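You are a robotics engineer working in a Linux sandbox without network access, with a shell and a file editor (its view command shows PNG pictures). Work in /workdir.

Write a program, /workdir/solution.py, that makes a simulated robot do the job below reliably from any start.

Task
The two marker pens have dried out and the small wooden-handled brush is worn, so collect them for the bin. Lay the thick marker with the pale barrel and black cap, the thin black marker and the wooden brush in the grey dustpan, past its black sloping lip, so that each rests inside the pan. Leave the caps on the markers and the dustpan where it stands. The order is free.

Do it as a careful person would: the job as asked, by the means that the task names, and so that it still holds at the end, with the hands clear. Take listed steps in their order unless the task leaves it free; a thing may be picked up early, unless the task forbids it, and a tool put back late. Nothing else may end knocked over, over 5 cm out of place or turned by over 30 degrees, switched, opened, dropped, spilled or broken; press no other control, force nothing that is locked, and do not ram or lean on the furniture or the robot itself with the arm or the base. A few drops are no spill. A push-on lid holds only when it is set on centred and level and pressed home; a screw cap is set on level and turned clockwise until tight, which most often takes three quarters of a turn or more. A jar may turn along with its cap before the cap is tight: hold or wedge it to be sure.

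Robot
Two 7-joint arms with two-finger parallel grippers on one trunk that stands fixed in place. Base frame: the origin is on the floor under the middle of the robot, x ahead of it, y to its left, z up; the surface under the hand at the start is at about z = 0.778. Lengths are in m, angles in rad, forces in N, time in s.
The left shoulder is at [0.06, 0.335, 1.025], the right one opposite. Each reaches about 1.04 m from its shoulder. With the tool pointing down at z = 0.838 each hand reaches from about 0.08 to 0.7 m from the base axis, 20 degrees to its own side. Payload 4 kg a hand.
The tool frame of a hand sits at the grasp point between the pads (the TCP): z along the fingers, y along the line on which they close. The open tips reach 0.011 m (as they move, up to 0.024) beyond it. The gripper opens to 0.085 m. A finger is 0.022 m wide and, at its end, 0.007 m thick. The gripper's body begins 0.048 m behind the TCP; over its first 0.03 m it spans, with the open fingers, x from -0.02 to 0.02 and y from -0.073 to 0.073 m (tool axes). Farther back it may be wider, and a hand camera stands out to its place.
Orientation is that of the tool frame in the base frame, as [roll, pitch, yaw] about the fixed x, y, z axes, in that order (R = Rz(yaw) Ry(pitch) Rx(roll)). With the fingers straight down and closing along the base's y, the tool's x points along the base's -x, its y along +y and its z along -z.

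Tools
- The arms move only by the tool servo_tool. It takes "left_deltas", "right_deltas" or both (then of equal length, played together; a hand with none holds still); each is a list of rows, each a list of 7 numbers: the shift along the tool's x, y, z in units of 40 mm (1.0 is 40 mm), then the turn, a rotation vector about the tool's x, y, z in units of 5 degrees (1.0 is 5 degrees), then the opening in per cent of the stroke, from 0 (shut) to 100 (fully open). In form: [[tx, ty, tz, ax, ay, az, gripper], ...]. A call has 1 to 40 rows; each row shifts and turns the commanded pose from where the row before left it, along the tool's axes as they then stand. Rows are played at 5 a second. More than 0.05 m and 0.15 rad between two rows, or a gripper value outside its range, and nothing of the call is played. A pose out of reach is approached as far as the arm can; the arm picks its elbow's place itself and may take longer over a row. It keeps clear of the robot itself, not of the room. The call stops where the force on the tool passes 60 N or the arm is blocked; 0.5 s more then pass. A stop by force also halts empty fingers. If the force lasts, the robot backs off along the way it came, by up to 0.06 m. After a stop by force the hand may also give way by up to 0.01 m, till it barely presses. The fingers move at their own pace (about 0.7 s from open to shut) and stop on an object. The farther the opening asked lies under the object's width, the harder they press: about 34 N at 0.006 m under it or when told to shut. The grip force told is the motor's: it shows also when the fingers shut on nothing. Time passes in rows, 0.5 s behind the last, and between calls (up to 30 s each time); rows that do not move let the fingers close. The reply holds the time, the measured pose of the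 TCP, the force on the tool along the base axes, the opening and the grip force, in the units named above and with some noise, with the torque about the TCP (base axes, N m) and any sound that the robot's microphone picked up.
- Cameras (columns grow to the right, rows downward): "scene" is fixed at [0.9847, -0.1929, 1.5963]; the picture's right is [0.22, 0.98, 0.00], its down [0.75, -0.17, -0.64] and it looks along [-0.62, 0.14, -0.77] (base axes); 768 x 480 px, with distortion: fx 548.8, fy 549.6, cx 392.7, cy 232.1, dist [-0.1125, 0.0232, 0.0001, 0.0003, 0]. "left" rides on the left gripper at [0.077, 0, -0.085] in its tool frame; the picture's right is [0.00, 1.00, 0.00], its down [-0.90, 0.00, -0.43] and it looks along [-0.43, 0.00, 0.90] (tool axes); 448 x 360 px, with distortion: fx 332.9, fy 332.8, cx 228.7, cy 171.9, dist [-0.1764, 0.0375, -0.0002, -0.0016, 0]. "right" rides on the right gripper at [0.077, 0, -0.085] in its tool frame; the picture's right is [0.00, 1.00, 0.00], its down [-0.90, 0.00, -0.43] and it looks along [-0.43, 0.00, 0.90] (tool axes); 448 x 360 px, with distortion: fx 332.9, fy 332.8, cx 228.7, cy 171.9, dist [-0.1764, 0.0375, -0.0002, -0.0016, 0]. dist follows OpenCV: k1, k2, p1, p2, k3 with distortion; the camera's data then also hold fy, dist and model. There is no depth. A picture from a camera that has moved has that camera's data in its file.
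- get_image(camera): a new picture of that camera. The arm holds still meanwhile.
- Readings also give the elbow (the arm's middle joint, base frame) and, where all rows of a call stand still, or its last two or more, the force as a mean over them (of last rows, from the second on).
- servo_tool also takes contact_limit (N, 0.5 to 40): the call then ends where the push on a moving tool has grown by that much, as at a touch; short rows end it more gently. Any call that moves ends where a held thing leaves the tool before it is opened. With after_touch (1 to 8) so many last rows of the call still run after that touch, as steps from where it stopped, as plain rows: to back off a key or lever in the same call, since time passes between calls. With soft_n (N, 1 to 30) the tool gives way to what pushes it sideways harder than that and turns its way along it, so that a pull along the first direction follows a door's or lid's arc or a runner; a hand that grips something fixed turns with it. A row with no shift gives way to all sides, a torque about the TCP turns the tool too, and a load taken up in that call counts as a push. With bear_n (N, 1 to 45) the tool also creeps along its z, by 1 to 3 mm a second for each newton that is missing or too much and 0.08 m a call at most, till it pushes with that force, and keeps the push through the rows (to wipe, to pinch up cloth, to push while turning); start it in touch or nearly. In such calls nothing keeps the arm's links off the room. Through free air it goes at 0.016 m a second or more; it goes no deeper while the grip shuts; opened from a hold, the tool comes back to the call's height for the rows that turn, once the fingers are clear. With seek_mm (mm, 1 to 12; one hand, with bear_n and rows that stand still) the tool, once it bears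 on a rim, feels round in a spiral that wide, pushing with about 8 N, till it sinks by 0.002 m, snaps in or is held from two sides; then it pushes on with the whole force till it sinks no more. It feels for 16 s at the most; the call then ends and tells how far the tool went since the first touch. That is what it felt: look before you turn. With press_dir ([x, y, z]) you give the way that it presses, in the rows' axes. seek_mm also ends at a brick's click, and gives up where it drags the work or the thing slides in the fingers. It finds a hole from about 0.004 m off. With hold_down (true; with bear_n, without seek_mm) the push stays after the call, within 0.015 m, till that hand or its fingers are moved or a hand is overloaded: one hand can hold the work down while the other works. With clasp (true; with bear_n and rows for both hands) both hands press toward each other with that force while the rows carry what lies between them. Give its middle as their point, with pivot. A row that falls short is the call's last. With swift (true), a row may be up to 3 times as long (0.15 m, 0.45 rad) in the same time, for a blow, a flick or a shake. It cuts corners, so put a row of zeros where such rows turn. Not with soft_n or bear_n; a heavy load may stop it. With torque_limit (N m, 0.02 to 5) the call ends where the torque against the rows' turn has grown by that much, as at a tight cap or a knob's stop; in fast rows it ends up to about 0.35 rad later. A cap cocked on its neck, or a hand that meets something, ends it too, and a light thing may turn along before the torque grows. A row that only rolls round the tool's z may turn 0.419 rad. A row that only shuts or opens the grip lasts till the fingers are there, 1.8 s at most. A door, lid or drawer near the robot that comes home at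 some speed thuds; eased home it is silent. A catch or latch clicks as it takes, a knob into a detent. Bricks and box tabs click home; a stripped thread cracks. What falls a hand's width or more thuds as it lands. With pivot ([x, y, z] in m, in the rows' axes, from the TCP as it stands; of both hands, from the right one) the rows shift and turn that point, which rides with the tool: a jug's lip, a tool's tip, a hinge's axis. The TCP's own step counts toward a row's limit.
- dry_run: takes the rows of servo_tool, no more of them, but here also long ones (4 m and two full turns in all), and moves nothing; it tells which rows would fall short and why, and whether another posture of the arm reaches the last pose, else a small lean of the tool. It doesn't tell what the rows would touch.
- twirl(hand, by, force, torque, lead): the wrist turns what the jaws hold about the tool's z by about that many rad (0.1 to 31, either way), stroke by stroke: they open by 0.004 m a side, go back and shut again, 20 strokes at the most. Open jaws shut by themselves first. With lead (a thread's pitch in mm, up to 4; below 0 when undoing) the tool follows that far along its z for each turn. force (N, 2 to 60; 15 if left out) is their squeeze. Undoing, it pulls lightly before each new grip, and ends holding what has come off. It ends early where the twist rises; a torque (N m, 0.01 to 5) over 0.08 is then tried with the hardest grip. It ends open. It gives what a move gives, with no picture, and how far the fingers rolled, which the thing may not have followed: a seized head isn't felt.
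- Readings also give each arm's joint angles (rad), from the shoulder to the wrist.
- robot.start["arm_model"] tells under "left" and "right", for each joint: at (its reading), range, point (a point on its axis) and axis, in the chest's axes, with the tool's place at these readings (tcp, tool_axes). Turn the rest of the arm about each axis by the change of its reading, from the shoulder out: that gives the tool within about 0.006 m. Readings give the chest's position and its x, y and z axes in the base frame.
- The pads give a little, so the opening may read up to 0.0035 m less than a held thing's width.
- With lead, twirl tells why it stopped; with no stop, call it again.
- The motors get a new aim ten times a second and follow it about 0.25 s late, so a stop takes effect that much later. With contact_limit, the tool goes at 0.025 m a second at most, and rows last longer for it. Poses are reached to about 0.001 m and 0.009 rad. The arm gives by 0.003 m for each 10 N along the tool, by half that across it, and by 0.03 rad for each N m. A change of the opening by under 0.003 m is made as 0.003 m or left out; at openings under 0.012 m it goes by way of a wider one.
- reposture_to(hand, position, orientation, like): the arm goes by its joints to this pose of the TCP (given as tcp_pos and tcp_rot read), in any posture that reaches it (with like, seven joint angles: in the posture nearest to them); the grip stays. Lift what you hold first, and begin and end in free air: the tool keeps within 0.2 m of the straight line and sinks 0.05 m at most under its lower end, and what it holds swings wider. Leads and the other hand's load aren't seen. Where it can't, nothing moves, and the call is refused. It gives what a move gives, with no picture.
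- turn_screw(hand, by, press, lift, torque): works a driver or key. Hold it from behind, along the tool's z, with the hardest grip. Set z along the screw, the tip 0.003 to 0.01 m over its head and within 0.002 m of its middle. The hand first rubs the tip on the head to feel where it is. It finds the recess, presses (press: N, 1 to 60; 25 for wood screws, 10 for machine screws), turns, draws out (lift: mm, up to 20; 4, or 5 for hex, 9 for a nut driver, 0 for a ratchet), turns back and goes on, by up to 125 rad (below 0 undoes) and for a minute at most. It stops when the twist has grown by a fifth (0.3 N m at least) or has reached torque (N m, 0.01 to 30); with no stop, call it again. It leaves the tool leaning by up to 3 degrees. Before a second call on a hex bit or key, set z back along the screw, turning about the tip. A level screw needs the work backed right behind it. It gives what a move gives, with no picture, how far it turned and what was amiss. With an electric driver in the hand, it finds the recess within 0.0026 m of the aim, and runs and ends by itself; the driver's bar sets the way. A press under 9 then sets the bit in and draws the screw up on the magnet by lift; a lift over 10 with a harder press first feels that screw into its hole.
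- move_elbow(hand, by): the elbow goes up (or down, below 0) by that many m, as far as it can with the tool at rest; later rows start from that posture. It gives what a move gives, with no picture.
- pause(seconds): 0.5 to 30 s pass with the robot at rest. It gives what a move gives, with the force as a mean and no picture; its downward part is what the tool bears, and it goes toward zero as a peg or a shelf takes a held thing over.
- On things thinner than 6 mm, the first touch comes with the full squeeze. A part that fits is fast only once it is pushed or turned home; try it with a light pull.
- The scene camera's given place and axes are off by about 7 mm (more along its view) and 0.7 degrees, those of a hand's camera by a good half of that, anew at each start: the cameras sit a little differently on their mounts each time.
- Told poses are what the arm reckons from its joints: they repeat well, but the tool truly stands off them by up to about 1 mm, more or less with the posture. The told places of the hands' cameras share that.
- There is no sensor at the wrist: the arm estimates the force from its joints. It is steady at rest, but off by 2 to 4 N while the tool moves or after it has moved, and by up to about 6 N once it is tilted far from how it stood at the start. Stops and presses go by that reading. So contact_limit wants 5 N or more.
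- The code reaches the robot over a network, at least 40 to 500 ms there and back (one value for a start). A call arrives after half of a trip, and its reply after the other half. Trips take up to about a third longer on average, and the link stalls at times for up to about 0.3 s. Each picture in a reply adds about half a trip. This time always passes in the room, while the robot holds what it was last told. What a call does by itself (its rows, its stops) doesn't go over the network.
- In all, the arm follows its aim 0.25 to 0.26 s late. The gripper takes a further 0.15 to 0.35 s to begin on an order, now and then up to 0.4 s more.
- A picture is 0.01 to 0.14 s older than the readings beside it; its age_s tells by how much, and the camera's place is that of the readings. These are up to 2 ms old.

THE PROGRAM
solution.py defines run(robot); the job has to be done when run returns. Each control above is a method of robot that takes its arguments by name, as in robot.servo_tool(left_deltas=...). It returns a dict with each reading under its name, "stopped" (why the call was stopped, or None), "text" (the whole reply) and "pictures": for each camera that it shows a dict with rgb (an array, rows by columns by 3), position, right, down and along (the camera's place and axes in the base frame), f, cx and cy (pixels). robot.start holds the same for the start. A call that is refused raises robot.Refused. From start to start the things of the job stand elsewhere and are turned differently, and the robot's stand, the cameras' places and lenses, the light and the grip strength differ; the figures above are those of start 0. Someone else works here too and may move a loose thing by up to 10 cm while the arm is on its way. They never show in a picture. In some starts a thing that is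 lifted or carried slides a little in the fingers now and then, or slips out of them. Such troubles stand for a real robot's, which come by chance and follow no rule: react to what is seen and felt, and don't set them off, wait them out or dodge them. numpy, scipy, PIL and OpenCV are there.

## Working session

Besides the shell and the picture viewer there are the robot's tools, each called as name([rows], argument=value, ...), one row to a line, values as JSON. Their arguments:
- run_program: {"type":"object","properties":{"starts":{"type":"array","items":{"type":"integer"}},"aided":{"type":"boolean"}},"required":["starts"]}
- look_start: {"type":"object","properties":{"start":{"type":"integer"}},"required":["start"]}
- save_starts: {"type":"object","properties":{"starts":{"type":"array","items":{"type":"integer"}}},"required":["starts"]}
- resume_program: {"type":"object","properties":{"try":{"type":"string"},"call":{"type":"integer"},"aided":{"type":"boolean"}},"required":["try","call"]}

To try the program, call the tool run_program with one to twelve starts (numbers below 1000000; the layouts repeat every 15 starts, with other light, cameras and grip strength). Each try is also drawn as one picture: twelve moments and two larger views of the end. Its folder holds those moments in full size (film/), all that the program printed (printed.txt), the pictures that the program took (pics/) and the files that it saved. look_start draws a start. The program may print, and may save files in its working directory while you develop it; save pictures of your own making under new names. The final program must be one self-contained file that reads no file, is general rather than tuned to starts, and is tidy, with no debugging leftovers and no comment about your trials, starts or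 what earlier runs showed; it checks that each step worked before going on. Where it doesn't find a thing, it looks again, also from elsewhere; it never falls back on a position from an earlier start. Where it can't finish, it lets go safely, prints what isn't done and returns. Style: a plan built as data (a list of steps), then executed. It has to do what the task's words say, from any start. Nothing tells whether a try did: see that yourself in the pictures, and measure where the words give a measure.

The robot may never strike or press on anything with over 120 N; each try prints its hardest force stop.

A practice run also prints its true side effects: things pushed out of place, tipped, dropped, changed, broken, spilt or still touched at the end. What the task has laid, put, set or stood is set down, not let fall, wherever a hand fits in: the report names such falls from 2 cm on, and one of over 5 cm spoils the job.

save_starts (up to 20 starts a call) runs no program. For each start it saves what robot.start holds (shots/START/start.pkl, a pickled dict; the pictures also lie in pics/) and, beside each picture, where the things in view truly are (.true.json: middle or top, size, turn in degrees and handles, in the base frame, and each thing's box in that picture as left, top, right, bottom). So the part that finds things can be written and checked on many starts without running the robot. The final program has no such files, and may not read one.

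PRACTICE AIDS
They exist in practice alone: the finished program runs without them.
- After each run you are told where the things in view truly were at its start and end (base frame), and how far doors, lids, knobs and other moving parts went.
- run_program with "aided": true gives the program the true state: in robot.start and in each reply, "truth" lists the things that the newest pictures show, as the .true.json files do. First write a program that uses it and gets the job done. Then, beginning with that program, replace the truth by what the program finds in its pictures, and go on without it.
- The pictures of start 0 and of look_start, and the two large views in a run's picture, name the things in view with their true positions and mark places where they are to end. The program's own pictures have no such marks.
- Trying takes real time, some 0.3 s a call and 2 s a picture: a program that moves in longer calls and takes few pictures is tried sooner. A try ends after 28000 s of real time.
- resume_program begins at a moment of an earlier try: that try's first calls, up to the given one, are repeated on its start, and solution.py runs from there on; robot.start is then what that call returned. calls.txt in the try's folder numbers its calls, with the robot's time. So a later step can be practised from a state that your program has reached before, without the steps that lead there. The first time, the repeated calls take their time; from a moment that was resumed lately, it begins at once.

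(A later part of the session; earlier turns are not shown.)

View /workdir/v/a.png

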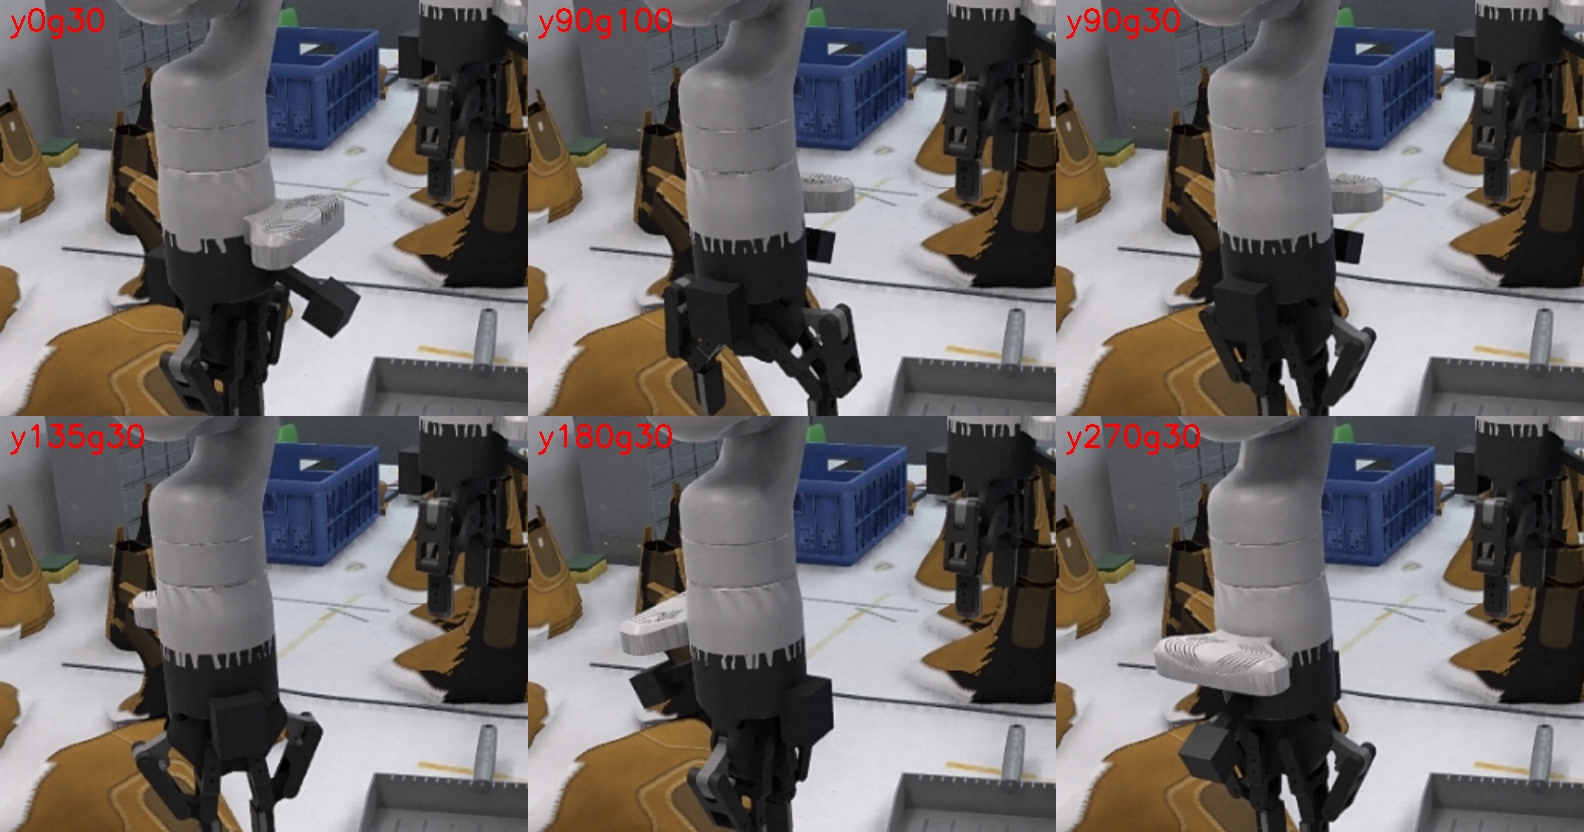

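View /workdir/v/b.png

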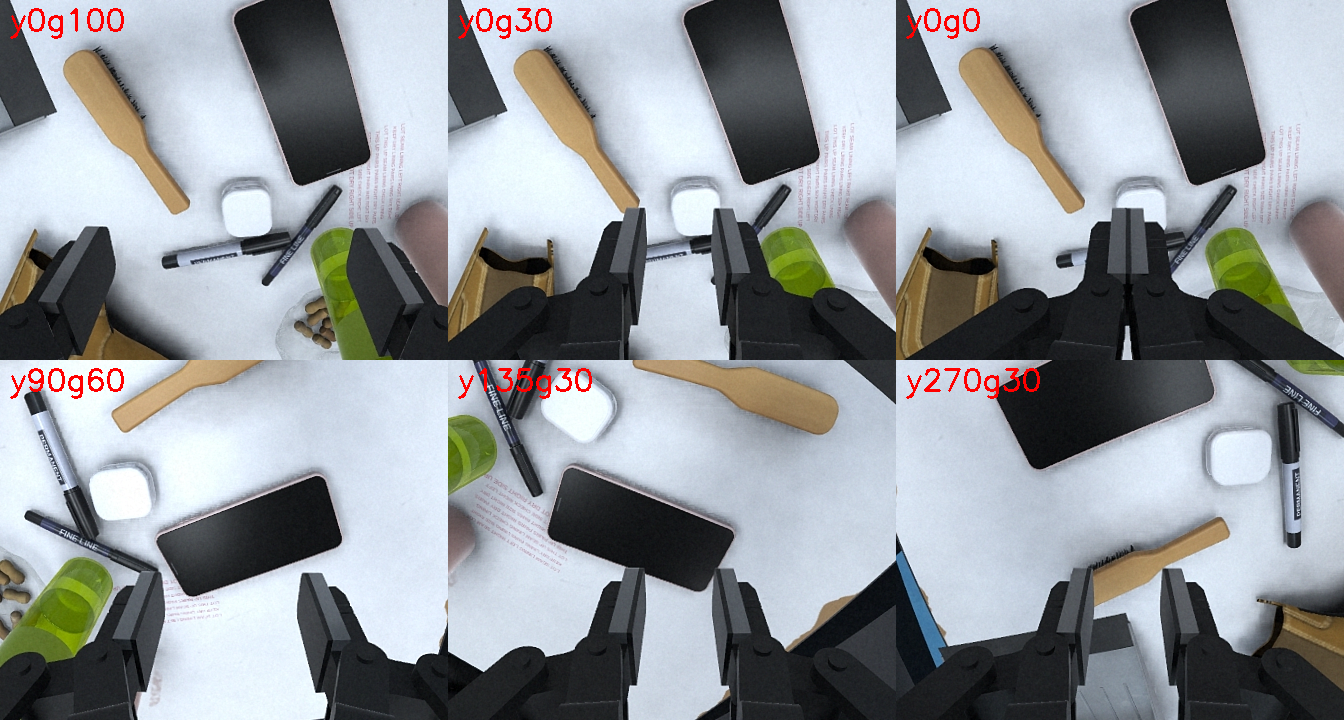

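```bash
cd /workdir; cat > dev.py <<'E'
import pickle,numpy as np,cv2,json
from scipy.spatial.transform import Rotation as Rot
def proj(p,X):
    X=np.asarray(X,float)-p['position']; z=X@p['along']; x=X@p['right']/z; y=X@p['down']/z
    k1,k2,p1,p2,k3=p['dist']; r=x*x+y*y; k=1+r*(k1+r*(k2+r*k3))
    return np.stack([p['f']*(x*k+2*p1*x*y+p2*(r+2*x*x))+p['cx'],p['fy']*(y*k+p1*(r+2*y*y)+2*p2*x*y)+p['cy']],-1)
def ortho(p,o,a,b,ra,rb,res,grid=.02,gamma=1):
    A,B=np.meshgrid(np.arange(*ra,res),np.arange(*rb,res))
    uv=proj(p,o+A[...,None]*a+B[...,None]*b).astype('f4')
    im=cv2.remap(p['rgb'][:,:,::-1].copy(),uv[...,0],uv[...,1],cv2.INTER_CUBIC)
    im=(255*(im/255)**gamma).astype('u1')
    if grid:
        ov=im.copy()
        for v in np.arange(np.ceil(ra[0]/grid),ra[1]/grid):
            x=int(round((v*grid-ra[0])/res)); cv2.line(ov,(x,0),(x,9999),(0,255,0),1); cv2.putText(im,str(int(round(v*grid*1000))),(x,10),0,.35,(0,0,255))
        for v in np.arange(np.ceil(rb[0]/grid),rb[1]/grid):
            x=int(round((v*grid-rb[0])/res)); cv2.line(ov,(0,x),(9999,x),(0,255,0),1); cv2.putText(im,str(int(round(v*grid*1000))),(0,x),0,.35,(0,0,255))
        im=cv2.addWeighted(im,.8,ov,.2,0)
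    return im
def down(yaw): return Rot.from_euler('z',yaw).as_matrix()@np.diag([-1.,1,-1])
def load(s): return pickle.load(open(f'shots/{s}/start.pkl','rb'))
E
python3 -c "
from dev import *
L={(t,c):r['pictures'][c] for t,c,r in pickle.load(open('runs/002_start9/log.pkl','rb'))}
print(L['y0g30','scene']['position'])
P=np.array([.5,.16,.98]); ims=[]
for t,y,ax in (('y0g30',0,0),('y180g30',180,0),('y90g30',90,1)):
    R=down(np.radians(y)); ims.append(ortho(L[t,'scene'],P,R[:,ax],R[:,2],(-.11,.11),(-.3,.04),.0005,gamma=.6))
cv2.imwrite('v/a.png',np.hstack(ims))
for s in range(20):
    d=load(s); R=Rot.from_euler('xyz',d['left_tcp_rot']).as_matrix(); p=d['pictures']['left']
    print(s,np.round(d['pictures']['scene']['position'],2),round(d['pictures']['scene']['f']),np.round(R.T@(p['position']-d['left_tcp_pos']),3),np.round(R.T@p['along'],2),p['f'],p['dist'][:2],np.round(d['left_tcp_pos'],2),np.round(d['right_tcp_pos'],2))
"
```

```text
[0.1534 0.6585 1.3526]
0 [ 0.98 -0.19  1.6 ] 549 [ 0.077  0.    -0.085] [-0.43 -0.    0.9 ] 332.9 [-0.1764  0.0375] [0.44 0.15 1.06] [ 0.5  -0.22  1.03]
1 [ 0.99 -0.41  1.47] 604 [ 0.078  0.    -0.085] [-0.43 -0.    0.9 ] 332.9 [-0.1764  0.0375] [0.5  0.21 1.02] [ 0.42 -0.18  1.08]
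2 [ 1.33 -0.44  1.52] 604 [ 0.077  0.001 -0.085] [-0.43 -0.    0.9 ] 332.9 [-0.1764  0.0375] [0.47 0.27 1.08] [ 0.43 -0.16  1.12]
3 [1.01 0.02 1.53] 503 [ 0.077  0.    -0.085] [-0.43 -0.    0.9 ] 332.9 [-0.1764  0.0375] [0.43 0.15 1.12] [ 0.43 -0.17  1.07]
4 [ 1.32 -0.14  1.73] 604 [ 0.077  0.    -0.085] [-0.43  0.    0.9 ] 332.9 [-0.1764  0.0375] [0.43 0.16 1.1 ] [ 0.44 -0.15  1.12]
5 [0.93 0.04 1.62] 528 [ 0.077  0.    -0.085] [-0.43 -0.    0.9 ] 332.9 [-0.1764  0.0375] [0.47 0.27 1.06] [ 0.44 -0.13  1.11]
6 [ 0.94 -0.4   1.5 ] 604 [ 0.078  0.    -0.085] [-0.43 -0.    0.9 ] 332.9 [-0.1764  0.0375] [0.48 0.26 1.07] [ 0.45 -0.11  1.04]
7 [ 0.98 -0.05  1.64] 506 [ 0.078  0.    -0.085] [-0.43  0.    0.9 ] 332.9 [-0.1764  0.0375] [0.43 0.17 1.07] [ 0.51 -0.19  1.03]
8 [ 1.23 -0.22  1.87] 604 [ 0.078  0.    -0.085] [-0.43  0.    0.9 ] 332.9 [-0.1764  0.0375] [0.47 0.27 1.07] [ 0.45 -0.07  1.05]
9 [0.15 0.66 1.35] 604 [ 0.078  0.001 -0.085] [-0.43 -0.    0.9 ] 332.9 [-0.1764  0.0375] [0.38 0.26 1.13] [ 0.44 -0.13  1.08]
10 [ 0.71 -0.4   1.62] 541 [ 0.077  0.    -0.085] [-0.43  0.    0.9 ] 332.9 [-0.1764  0.0375] [0.47 0.27 1.06] [ 0.45 -0.1   1.05]
11 [ 0.73 -0.64  1.47] 604 [ 0.077  0.    -0.085] [-0.43  0.    0.9 ] 332.9 [-0.1764  0.0375] [0.44 0.13 1.09] [ 0.48 -0.26  1.04]
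12 [ 1.04 -0.47  1.42] 604 [ 0.078  0.    -0.085] [-0.43 -0.    0.9 ] 332.9 [-0.1764  0.0375] [0.53 0.13 1.03] [ 0.4  -0.22  1.09]
13 [ 0.98 -0.19  1.57] 604 [ 0.077  0.    -0.085] [-0.43 -0.    0.9 ] 332.9 [-0.1764  0.0375] [0.53 0.33 1.01] [ 0.43 -0.17  1.12]
14 [ 1.1  -0.16  1.48] 597 [ 0.077  0.    -0.085] [-0.43  0.    0.9 ] 332.9 [-0.1764  0.0375] [0.49 0.23 1.04] [ 0.45 -0.11  1.11]
15 [ 1.03 -0.53  1.39] 568 [ 0.077  0.    -0.085] [-0.43  0.    0.9 ] 332.9 [-0.1764  0.0375] [0.45 0.11 1.1 ] [ 0.47 -0.28  1.09]
16 [ 0.98 -0.69  1.78] 604 [ 0.078  0.    -0.085] [-0.43  0.    0.9 ] 332.9 [-0.1764  0.0375] [0.49 0.24 1.03] [ 0.51 -0.19  1.04]
17 [ 1.06 -0.31  1.34] 604 [ 0.077  0.001 -0.085] [-0.43 -0.    0.9 ] 332.9 [-0.1764  0.0375] [0.49 0.23 1.06] [ 0.45 -0.11  1.04]
18 [ 1.01 -0.39  1.43] 604 [ 0.077  0.    -0.085] [-0.43 -0.    0.9 ] 332.9 [-0.1764  0.0375] [0.42 0.18 1.08] [ 0.5  -0.2   1.04]
19 [ 0.92 -0.09  1.63] 547 [ 0.077  0.    -0.085] [-0.43 -0.    0.9 ] 332.9 [-0.1764  0.0375] [0.41 0.22 1.11] [ 0.43 -0.17  1.11]
```

View /workdir/v/a.png

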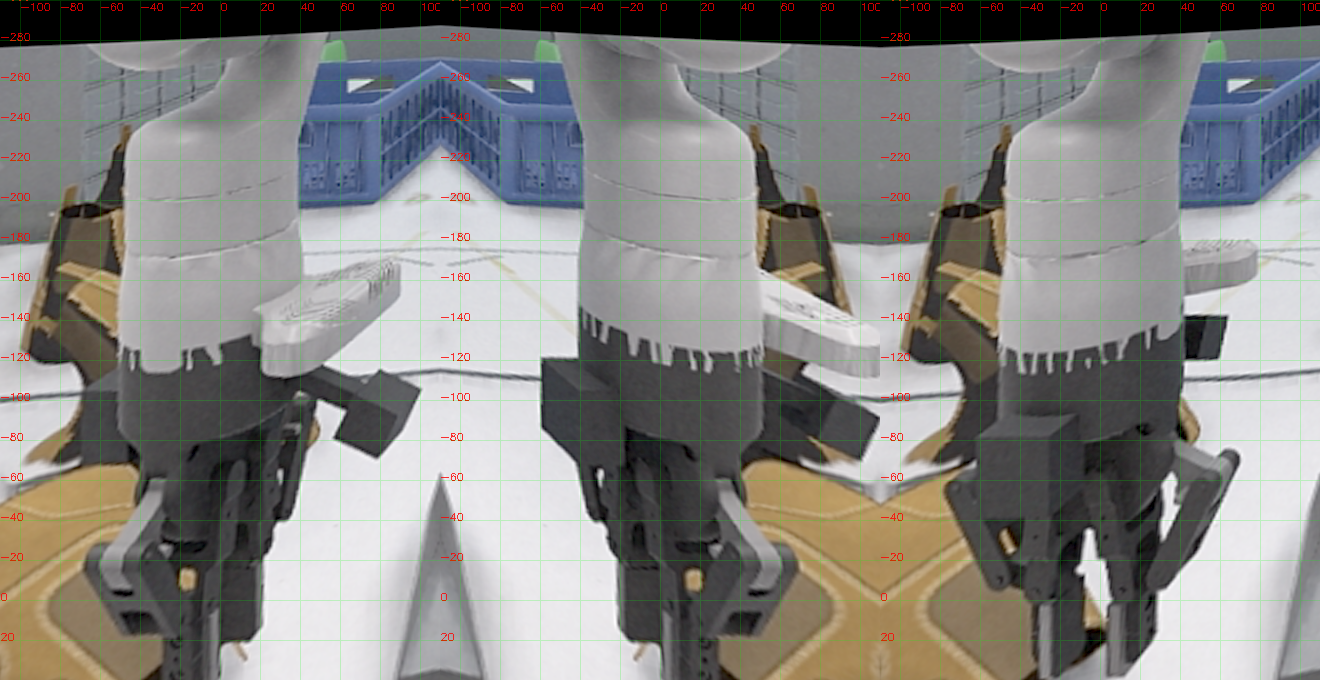

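```bash
cd /workdir; cat > exp_head.py <<'E'
import numpy as np, pickle
from scipy.spatial.transform import Rotation as Rot
def down(yaw,pitch=0,roll=0): return Rot.from_euler('z',yaw,degrees=True).as_matrix()@np.diag([-1.,1,-1])@Rot.from_euler('XY',[roll,pitch],degrees=True).as_matrix()
class B:
    def __init__(s,robot): s.r=robot; s.st=robot.start; s.log=[('start',c,dict(robot.start,pictures={c:p})) for c,p in robot.start['pictures'].items()]; s.T={}; s.tr(robot.start)
    def tr(s,r):
        for t in r.get('truth',[]): s.T[t['name']+('_top' if 'top' in t else '')]=t
    def pose(s,h): return np.array(s.st[h+'_tcp_pos']), Rot.from_euler('xyz',s.st[h+'_tcp_rot']).as_matrix()
    def move(s,h,p,R,g,step=.035,still=1,v=False,**kw):
        p0,R0=s.pose(h); rv=Rot.from_matrix(R0.T@R).as_rotvec(); d=np.array(p)-p0
        n=int(max(1,np.ceil(np.linalg.norm(d)/step),np.ceil(np.linalg.norm(rv)/.13))); rows=[]
        for i in range(n):
            Ri=R0@Rot.from_rotvec(rv*i/n).as_matrix()
            rows.append([*(Ri.T@d/n/.04),*np.degrees(rv/n)/5,g])
        rows+=[[0]*6+[g]]*still
        r=s.r.servo_tool(**{h+'_deltas':np.array(rows).tolist()},**kw); s.st=r; s.tr(r)
        if v or r['stopped']: print(r['time_s'],r['stopped'],r[h+'_tcp_pos'],r[h+'_force'],r[h+'_grip_width'],r[h+'_grasp_force'],[k for k in r if k not in s.r.start and 'allow' not in k])
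        return r
    def shot(s,c,tag=''):
        r=s.r.get_image(camera=c); s.tr(r); s.log.append((tag,c,{**s.st,**r})); return r
    def save(s): pickle.dump(s.log,open('log.pkl','wb'))
E
cat exp_head.py - > solution.py <<'E'
def run(robot):
    b=B(robot); C=robot.start['pictures']['scene']['position']
    b.move('right',[.3,-.6,1.15],down(-60),100)
    P=np.array([.45,.15,.93]); v=P+[0,0,.08]-C; v/=np.linalg.norm(v)
    z=np.array([0,0,-1.]); z-=v*(z@v); z/=np.linalg.norm(z)
    y=-v; R=np.c_[np.cross(y,z),y,z]
    b.move('left',P,R,30); b.shot('scene','side')
    x=-v; R=np.c_[x,np.cross(z,x),z]
    R=R@np.diag([-1.,-1,1])
    for g in (15,30,60,100):
        b.move('left',P,R,g); b.shot('scene',f'front{g}')
    b.move('left',[.45,.1,1.05],down(90),100)
    c=np.array(b.T['dustpan_top']['top'])
    for k,y in enumerate(range(-30,300,45)):
        R=down(y,[0,12,-15][k%3]); b.move('left',c+[0,0,.02]+R@[.035,0,-.2],R,100,still=2); b.shot('left','pan')
    c=np.array(b.T['suede brush']['centre'])
    for k,y in enumerate(range(300,-1,-45)):
        R=down(y,[0,15,-25][k%3]); b.move('left',c+R@[.01,0,-.13],R,100,still=2); b.shot('left','brush')
    for p,y,pt in (([.57,.15,.93],0,0),([.56,.18,.88],-20,-10),([.6,.2,1.05],0,15),([.6,.2,1.05],60,0),([.6,.2,1.05],120,10),([.64,.2,1.05],170,20),([.64,.15,1.05],110,0),([.64,.15,.88],110,0),([.64,.15,1.05],110,0),([.5,.2,1.05],20,-20)):
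        b.move('left',p,down(y,pt),100,still=2); b.shot('left','mk')
    b.move('left',[.4,.13,1.0],down(0),100)
    b.move('left',[.38,.1,.84],down(0),100)
    for g in (100,80,60,45,30,15,0):
        b.move('left',[.38,.1,.84],down(0),g,still=3); b.shot('left',f'g{g}')
    b.move('left',[.38,.1,.815],down(0),25,v=True)
    r=b.move('left',[.38,.1,.795],down(0),25,step=.001,still=0,contact_limit=5,v=True); print(r['text'][:300])
    for z in (.81,.807,.806,.805,.804,.803,.802,.801,.81): b.move('left',[.38,.1,z],down(0),25,still=3,v=True)
    b.move('left',[.4,.13,1.0],down(0),100)
    b.save()
E
```

```text
(no output)
```

run_program(starts=[9], aided=true)

```text
start 9: the program ran to its end; ended at 132 s after 90 calls; force stops 0; side effects: none; picture: runs/003_start9/film.png
truly, at the start (base frame, m): thick marker middle [0.648, 0.151, 0.788], turned 14.0 degrees; dustpan top [0.419, -0.158, 0.786], turned 106.0 degrees; thin marker middle [0.637, 0.229, 0.786], turned -116.0 degrees; suede brush middle [0.517, 0.077, 0.795], turned -150.0 degrees; dustpan middle [0.43, -0.194, 0.813], turned 106.0 degrees; flask cap middle [0.62, 0.365, 0.985], turned -83.0 degrees; bottle cap middle [0.647, 0.273, 0.953], turned -83.0 degrees; mobile phone middle [0.482, 0.224, 0.786], turned -67.0 degrees; vacuum flask middle [0.62, 0.365, 0.878], turned -83.0 degrees; drinking bottle middle [0.647, 0.273, 0.867], turned -83.0 degrees; earbud case lid middle [0.592, 0.176, 0.799], turned to -0.0 degrees (shut 0.0, open 105.0); thin marker cap middle [0.592, 0.252, 0.788], turned -116.0 degrees; single boot upper from beside the row middle [0.733, -0.011, 0.834]; earbud case middle [0.592, 0.176, 0.787], turned -83.0 degrees; thick marker cap middle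 [0.635, 0.198, 0.79], turned 14.0 degrees
truly, at the end (base frame, m): thick marker middle [0.648, 0.151, 0.788], turned 14.0 degrees; dustpan top [0.419, -0.158, 0.786], turned 106.0 degrees; thin marker middle [0.637, 0.229, 0.786], turned -116.0 degrees; suede brush middle [0.517, 0.077, 0.795], turned -150.0 degrees; mobile phone middle [0.482, 0.224, 0.786], turned -67.0 degrees; earbud case lid middle [0.592, 0.176, 0.799], turned to -0.0 degrees (shut 0.0, open 105.0); earbud case middle [0.592, 0.176, 0.787], turned -83.0 degrees; bottle cap middle [0.647, 0.273, 0.953], turned -83.0 degrees; thin marker cap middle [0.592, 0.252, 0.788], turned -116.0 degrees; drinking bottle middle [0.647, 0.273, 0.867], turned -83.0 degrees; thick marker cap middle [0.635, 0.198, 0.79], turned 14.0 degrees; flask cap middle [0.62, 0.365, 0.985], turned -83.0 degrees; vacuum flask middle [0.62, 0.365, 0.878], turned -83.0 degrees; dustpan middle [0.43, -0.194, 0.813], turned 106.0 degrees; single boot upper from beside the row middle [0.733, -0.011, 0.834]; top boot upper from the left pile of two middle [0.559, -0.596, 0.856]
truly, parts that move: earbud case lid turns from 0 (shut) to 105 (open) degrees: -0 at the start, -0 to -0 on the way, -0 at the end
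112.3 None [0.3796, 0.1001, 0.8156] [0.5, -0.8, -0.8] 0.0209 0.1 []
115.6 stopped in row 13 (left hand): the force on the tool changed by as much as was asked; the commanded pose now lies on the row's line, as far along as the tool got [0.3802, 0.1008, 0.8054] [0.1, -0.2, 0.7] 0.0209 0.1 ['stopped in row 13 (left hand)']
time_s: 115.6
left_tcp_pos: [0.3802, 0.1008, 0.8054]
left_tcp_rot: [3.14, 0.002, -3.141]
left_force: [0.1, -0.2, 0.7]
left_moment: [0.04, 0.09, -0.02]
left_grip_width: 0.0209
left_grasp_force: 0.1
left_joint angles: [0.143, 0.691, -0.695, 1.993, 0.686, 0.705, 1.871]
left_elbow: [0.3229, 0.299, 1.351
117.2 None [0.3799, 0.0996, 0.8102] [0.4, 0.4, -0.9] 0.0209 0.1 ['left_mean force', 'right_mean force']
118.7 None [0.3797, 0.0997, 0.8068] [-0.3, -0.2, 0.4] 0.0209 0.2 ['left_mean force', 'right_mean force']
120.2 None [0.3798, 0.1, 0.8058] [-0.1, 0.1, 0.1] 0.0209 0.1 ['left_mean force', 'right_mean force']
121.7 None [0.3808, 0.1003, 0.8053] [0.4, -0.2, 0.0] 0.0209 0.1 ['left_mean force', 'right_mean force']
123.2 None [0.3807, 0.1001, 0.8053] [1.4, 0.7, 3.8] 0.0209 0.0 ['left_mean force', 'right_mean force']
124.7 None [0.3805, 0.0994, 0.8052] [1.8, 1.3, 8.0] 0.0211 0.1 ['left_mean force', 'right_mean force']
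126.3 None [0.3805, 0.0995, 0.8052] [2.1, 0.4, 14.5] 0.0211 0.3 ['left_mean force', 'right_mean force']
127.8 None [0.3805, 0.0993, 0.8051] [0.5, 1.4, 23.7] 0.0216 2.1 ['left_mean force', 'right_mean force']
129.3 None [0.3806, 0.0999, 0.8052] [3.7, -0.9, 11.7] 0.0211 0.8 ['left_mean force', 'right_mean force']
```

```bash
cd /workdir; python3 -c "
from dev import *
L={(t,c):r for t,c,r in pickle.load(open('runs/003_start9/log.pkl','rb'))}
ims=[]
for t,ax in (('side',0),('front30',1),('front60',1)):
    r=L[t,'scene']; R=Rot.from_euler('xyz',r['left_tcp_rot']).as_matrix(); ims.append(ortho(r['pictures']['scene'],np.array(r['left_tcp_pos']),R[:,ax],R[:,2],(-.1,.11),(-.2,.04),.0004,gamma=.6))
cv2.imwrite('v/a.png',np.hstack(ims))
ims=[r['pictures'][c]['rgb'][:,:,::-1] for t,c,r in pickle.load(open('runs/003_start9/log.pkl','rb')) if t in('pan','brush','mk')]
cv2.imwrite('v/b.png',np.vstack([np.hstack([ims[i] for i in k]) for k in ((0,2,5),(8,10,16),(18,20,22))]))
"
```

```text
(no output)
```

View /workdir/v/a.png

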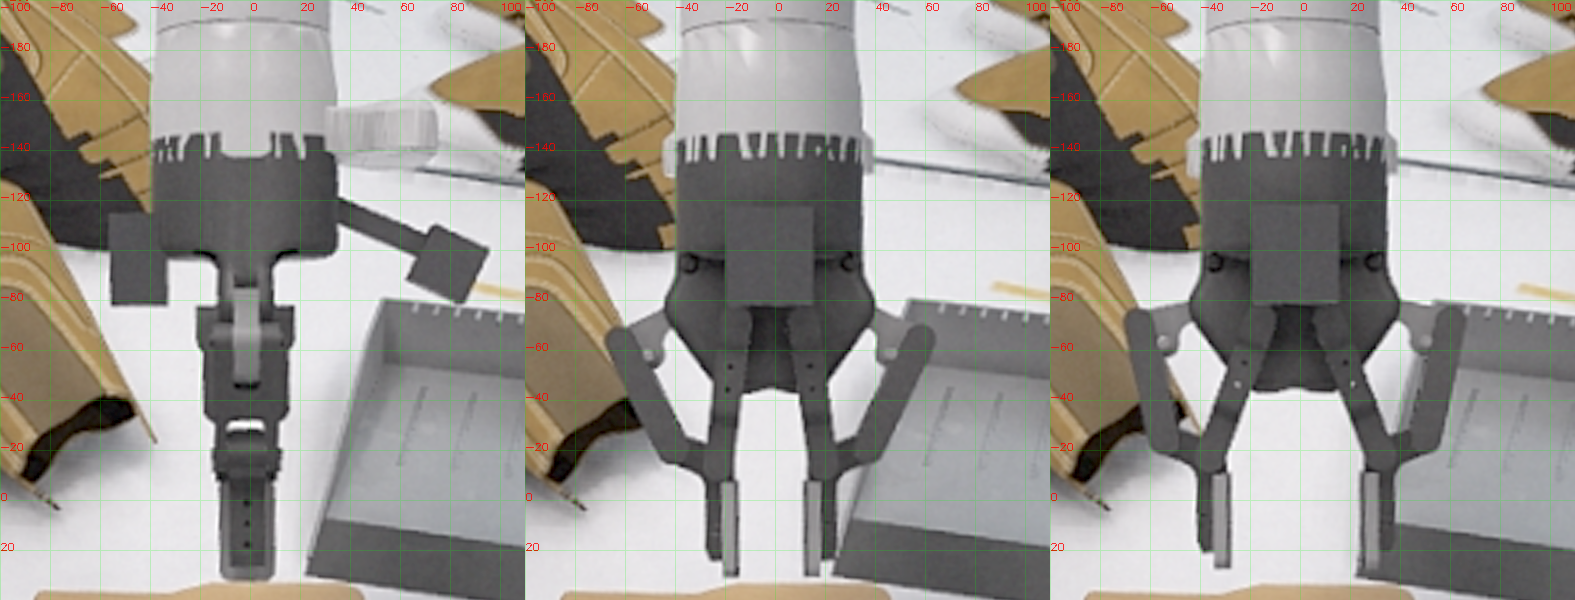

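View /workdir/v/b.png

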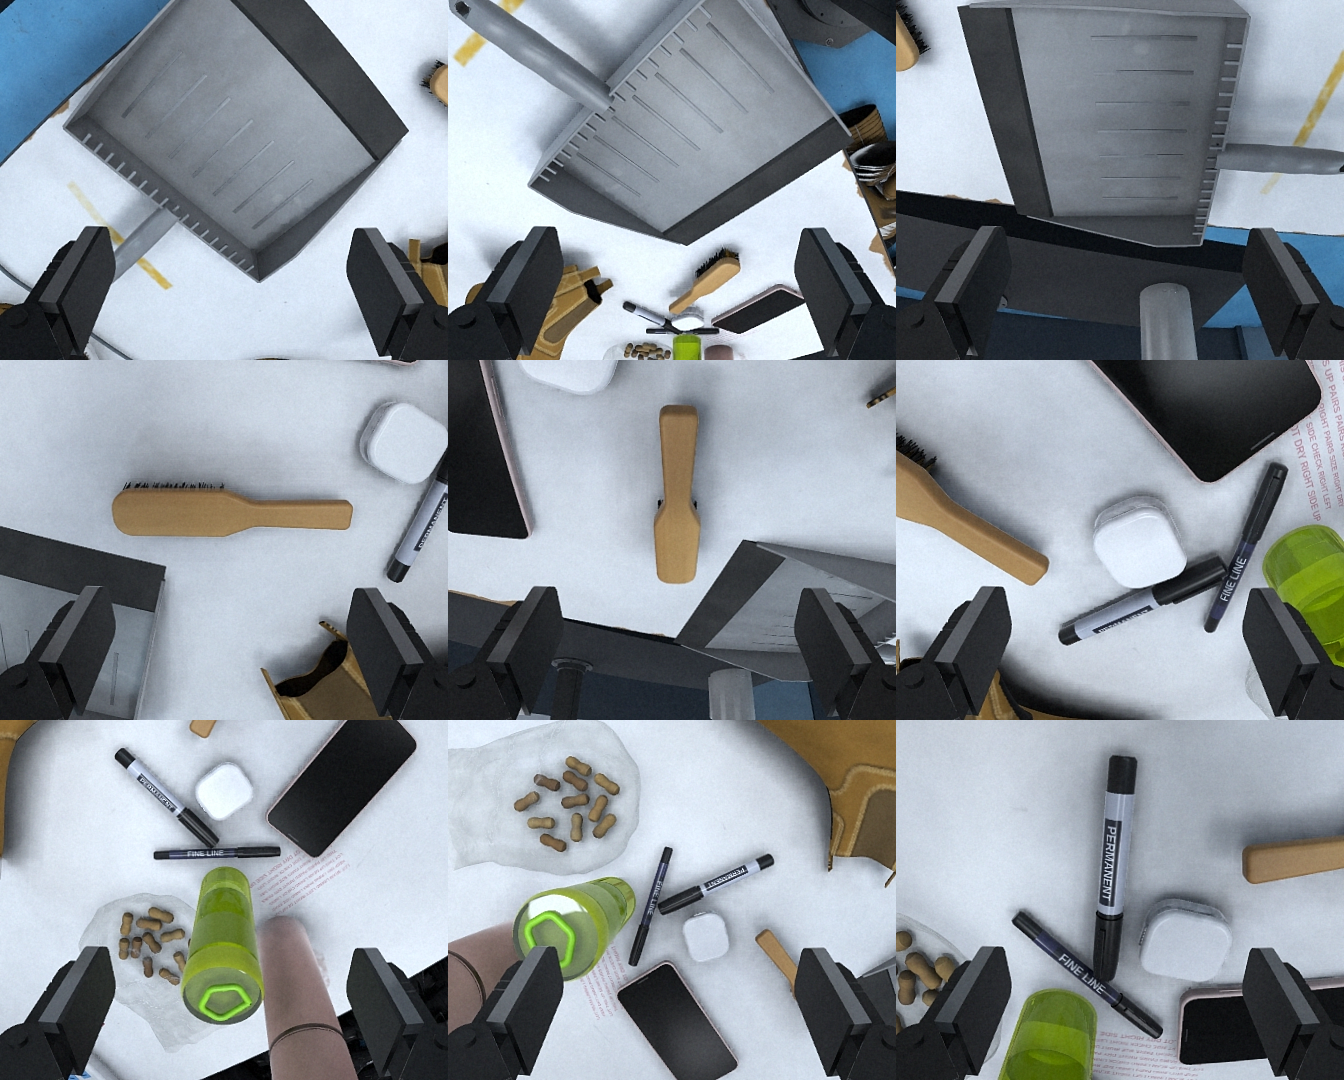

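```bash
cd /workdir; cat > cal.py <<'E'
from dev import *
from scipy.optimize import least_squares
L=[(t,r) for t,c,r in pickle.load(open('runs/003_start9/log.pkl','rb')) if c=='left']
V=[dict(r['pictures']['left'],tag=t,tcp=np.array(r['left_tcp_pos']),R=Rot.from_euler('xyz',r['left_tcp_rot']).as_matrix(),g=r['left_grip_width']) for t,r in L]
S=cv2.SIFT_create(contrastThreshold=.02); F=[]
for v in V[:27]:
    g=cv2.cvtColor(v['rgb'],cv2.COLOR_RGB2GRAY); m=np.full(g.shape,255,'u1'); m[215:,:125]=0; m[215:,335:]=0
    k,d=cv2.SIFT_create(contrastThreshold=.02,enable_precise_upscale=True).detectAndCompute(g,m); K=np.array([[v['f'],0,v['cx']],[0,v['fy'],v['cy']],[0,0,1]])
    u=cv2.undistortPointsIter(np.array([q.pt for q in k])[:,None],K,v['dist'],None,None,(3,30,1e-6))[:,0]; F.append((np.c_[u,np.ones(len(u))],d))
def cam(v,x):
    A=np.c_[v['right'],v['down'],v['along']]; return v['position']+A@x[:3],A@Rot.from_rotvec(x[3:6]).as_matrix()
def epi(i,j,a,b,x):
    p,A=cam(V[i],x); q,B=cam(V[j],x); a=a@A.T; b=b@B.T; n=np.cross(a,b); nn=np.linalg.norm(n,axis=1)
    t=(np.cross(q-p,b)*n).sum(1)/nn**2
    return n@(q-p)/nn,p+a*t[:,None],nn
M=[]
for i in range(27):
    for j in range(i):
        mm=[m for m,n in cv2.BFMatcher().knnMatch(F[i][1],F[j][1],k=2) if m.distance<.7*n.distance]
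        if not mm: continue
        a=F[i][0][[m.queryIdx for m in mm]]; b=F[j][0][[m.trainIdx for m in mm]]
        e,X,nn=epi(i,j,a,b,np.zeros(6)); k=(abs(e)<.015)&(abs(X[:,2]-.8)<.07)&(nn>.15)
        if k.any(): M.append((i,j,a[k],b[k]))
x=np.zeros(6)
for fs in(.003,.0003):
    r=least_squares(lambda x:np.concatenate([epi(*m,x)[0] for m in M]),x,loss='cauchy',f_scale=fs); x=r.x
print(len(r.fun),np.median(abs(r.fun)),x)
X=np.concatenate([epi(*m,x)[1] for m in M])[abs(r.fun)<.0004]; print(np.histogram(X[:,2],np.arange(.776,.8,.001))[0])
for v in V:
    v['position'],A=cam(v,x); v['right'],v['down'],v['along']=A.T
pickle.dump(V,open('cal9.pkl','wb'))
E
python3 cal.py; cat > m1.py <<'E'
from dev import *
V=pickle.load(open('cal9.pkl','rb')); Z=.781
def ax(y): y=np.radians(y); return np.array([np.cos(y),np.sin(y),0]),np.array([-np.sin(y),np.cos(y),0])
rows=[]
for c,y,z,ids in (([.517,.077],-150,.022,(9,13)),([.648,.151],104,.0075,(24,21)),([.637,.229],154,.0055,(24,21))):
    rows.append(np.hstack([ortho(V[i],np.array([*c,Z+z]),*ax(y),(-.095,.095),(-.025,.025),.00025,.01,.7) for i in ids]))
cv2.imwrite('v/a.png',np.vstack(rows))
a,b=ax(106)
cv2.imwrite('v/b.png',np.hstack([ortho(V[i],np.array([.419,-.158,Z+.003]),a,b,(-.26,.15),(-.16,.16),.00052,.02,.8) for i in (6,2)]))
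E
python3 m1.py
```

```text
1719 0.0006436500156955312 [-0.00090474  0.0014966   0.00346663 -0.0021426  -0.0016908  -0.00631256]
[ 1  3  7 22 36 69 38 27 29 27 30 40 20 39 32 28 23 19 21 16 13  5  0  1]
```

View /workdir/v/a.png

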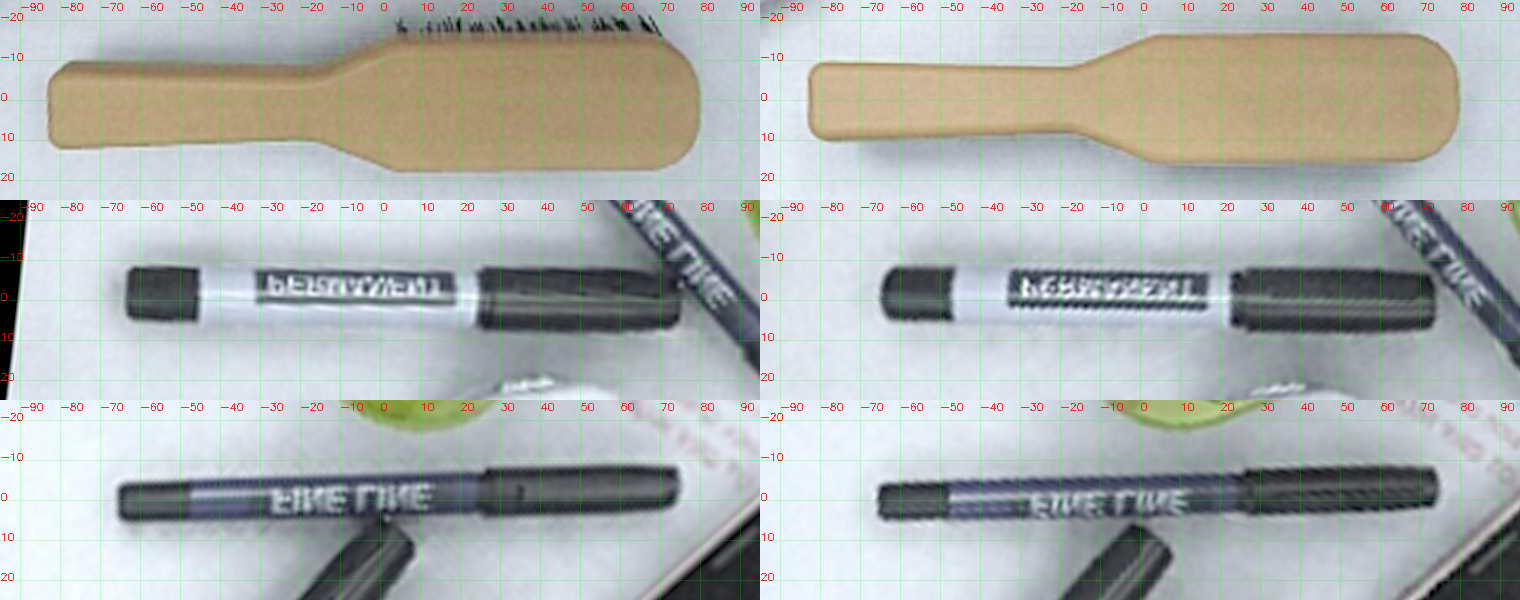

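View /workdir/v/b.png

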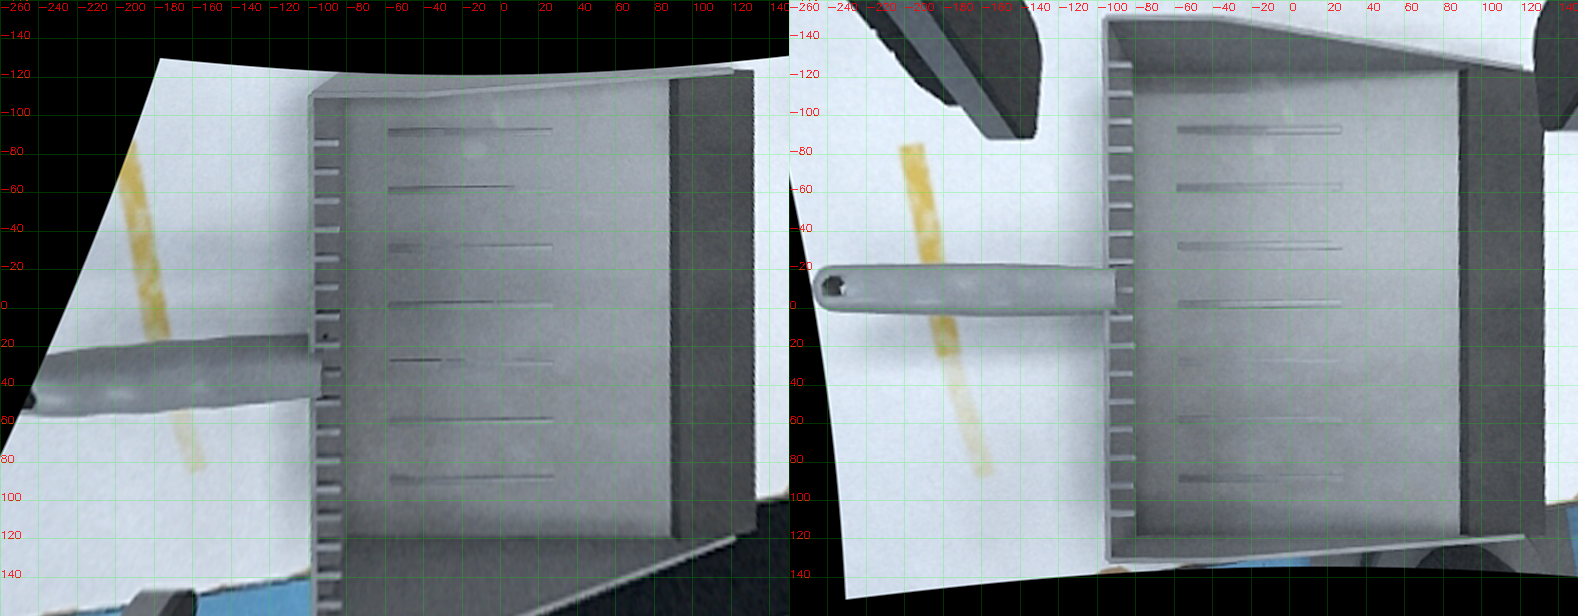

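```bash
cd /workdir; cat exp_head.py - > solution.py <<'E'
import json
def run(robot):
    b=B(robot); out=open('ev.txt','w'); held=[None]
    def tr(r):
        for t in r.get('truth',[]):
            n=t['name']+('_top' if 'top' in t else ''); o=b.T.get(n); b.T[n]=t
            if 'centre' not in t or n=='peanut': continue
            if held[0] and n.startswith(held[0]):
                if 'left_tcp_pos' in r:
                    p,R=b.pose('left'); print('   held',r['time_s'],n,np.round(R.T@(t['centre']-p),3),t['tilt'],r['left_grip_width'],r['left_grasp_force'],r['stopped'],[k for k in r if 'ound' in k or 'heard' in k],file=out)
            elif o and np.linalg.norm(np.subtract(o['centre'],t['centre']))>.004:
                print('MOVED',b.st['time_s'],n,o['centre'],t['centre'],o.get('yaw'),t.get('yaw'),'tcp',b.st['left_tcp_pos'],file=out)
    b.tr=tr
    import builtins,contextlib
    with contextlib.redirect_stdout(out):
        b.move('right',[.40,-.22,1.14],down(0,12),100); b.shot('right','survey')
        b.move('right',[.25,-.62,1.15],down(-70),100)
        b.move('left',[.44,.12,1.12],down(0,8),100); b.shot('left','survey')
        b.shot('scene','survey')
        b.move('left',[.6,.13,1.08],down(80),100); b.shot('left','survey')
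        for name,lane in (('thick marker',-.02),('suede brush',.035)):
            Z=b.T['dustpan_top']['top'][2]-.005
            for h in (.2,.12,.06,.06,.03):
                t=b.T[name]; c=np.array(t['centre']); y=(t['yaw']+(90 if name[0]=='t' else 0)+20)%180-20
                g=35 if name[0]=='t' else 60
                if name[0]=='t': c[:2]-=.01*np.array([np.cos(np.radians(y)),np.sin(np.radians(y))])
                else: c[:2]+=.016*np.array([np.cos(np.radians(t['yaw'])),np.sin(np.radians(t['yaw']))])
                R=down(y); b.move('left',[c[0],c[1],Z+.025+h],R,g)
                if h==.06: b.shot('left','hover')
            z=Z+(.0255 if name[0]=='t' else .03)
            b.move('left',[c[0],c[1],z],R,g,step=.004,contact_limit=8)
            held[0]=name
            b.move('left',[c[0],c[1],z],R,0,still=3,v=True)
            b.move('left',[c[0],c[1],z+.05],R,0); b.move('left',[c[0],c[1],z+.12],R,0); b.shot('left','held')
            t=b.T['dustpan_top']; a=np.radians(t['yaw']); q=np.array(t['top'])+lane*np.array([np.cos(a),np.sin(a),0])
            y2=(t['yaw']+90+20)%180-20; R2=down(y2)
            d=q[:2]-[.06,.335]; q[:2]-=d*max(0,1-.725/np.linalg.norm(d))
            b.move('left',[.5,.03,z+.12],down((y+y2)/2),0)
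            b.move('left',[q[0],q[1],z+.12],R2,0); b.shot('left','overpan')
            b.move('left',[q[0],q[1],z+.07],R2,0)
            b.move('left',[q[0],q[1],z+.015],R2,0,step=.005,contact_limit=7)
            b.move('left',[q[0],q[1],z-.003],R2,0,step=.0015,still=0,contact_limit=6,v=True); print('pick z',z)
            p,_=b.pose('left'); b.move('left',p,R2,g,still=3); held[0]=None
            b.move('left',p+[0,0,.2],R2,g); b.shot('left','placed')
            b.move('left',[.5,.03,z+.2],down(80),g)
    b.save()
E
```

```text
(no output)
```

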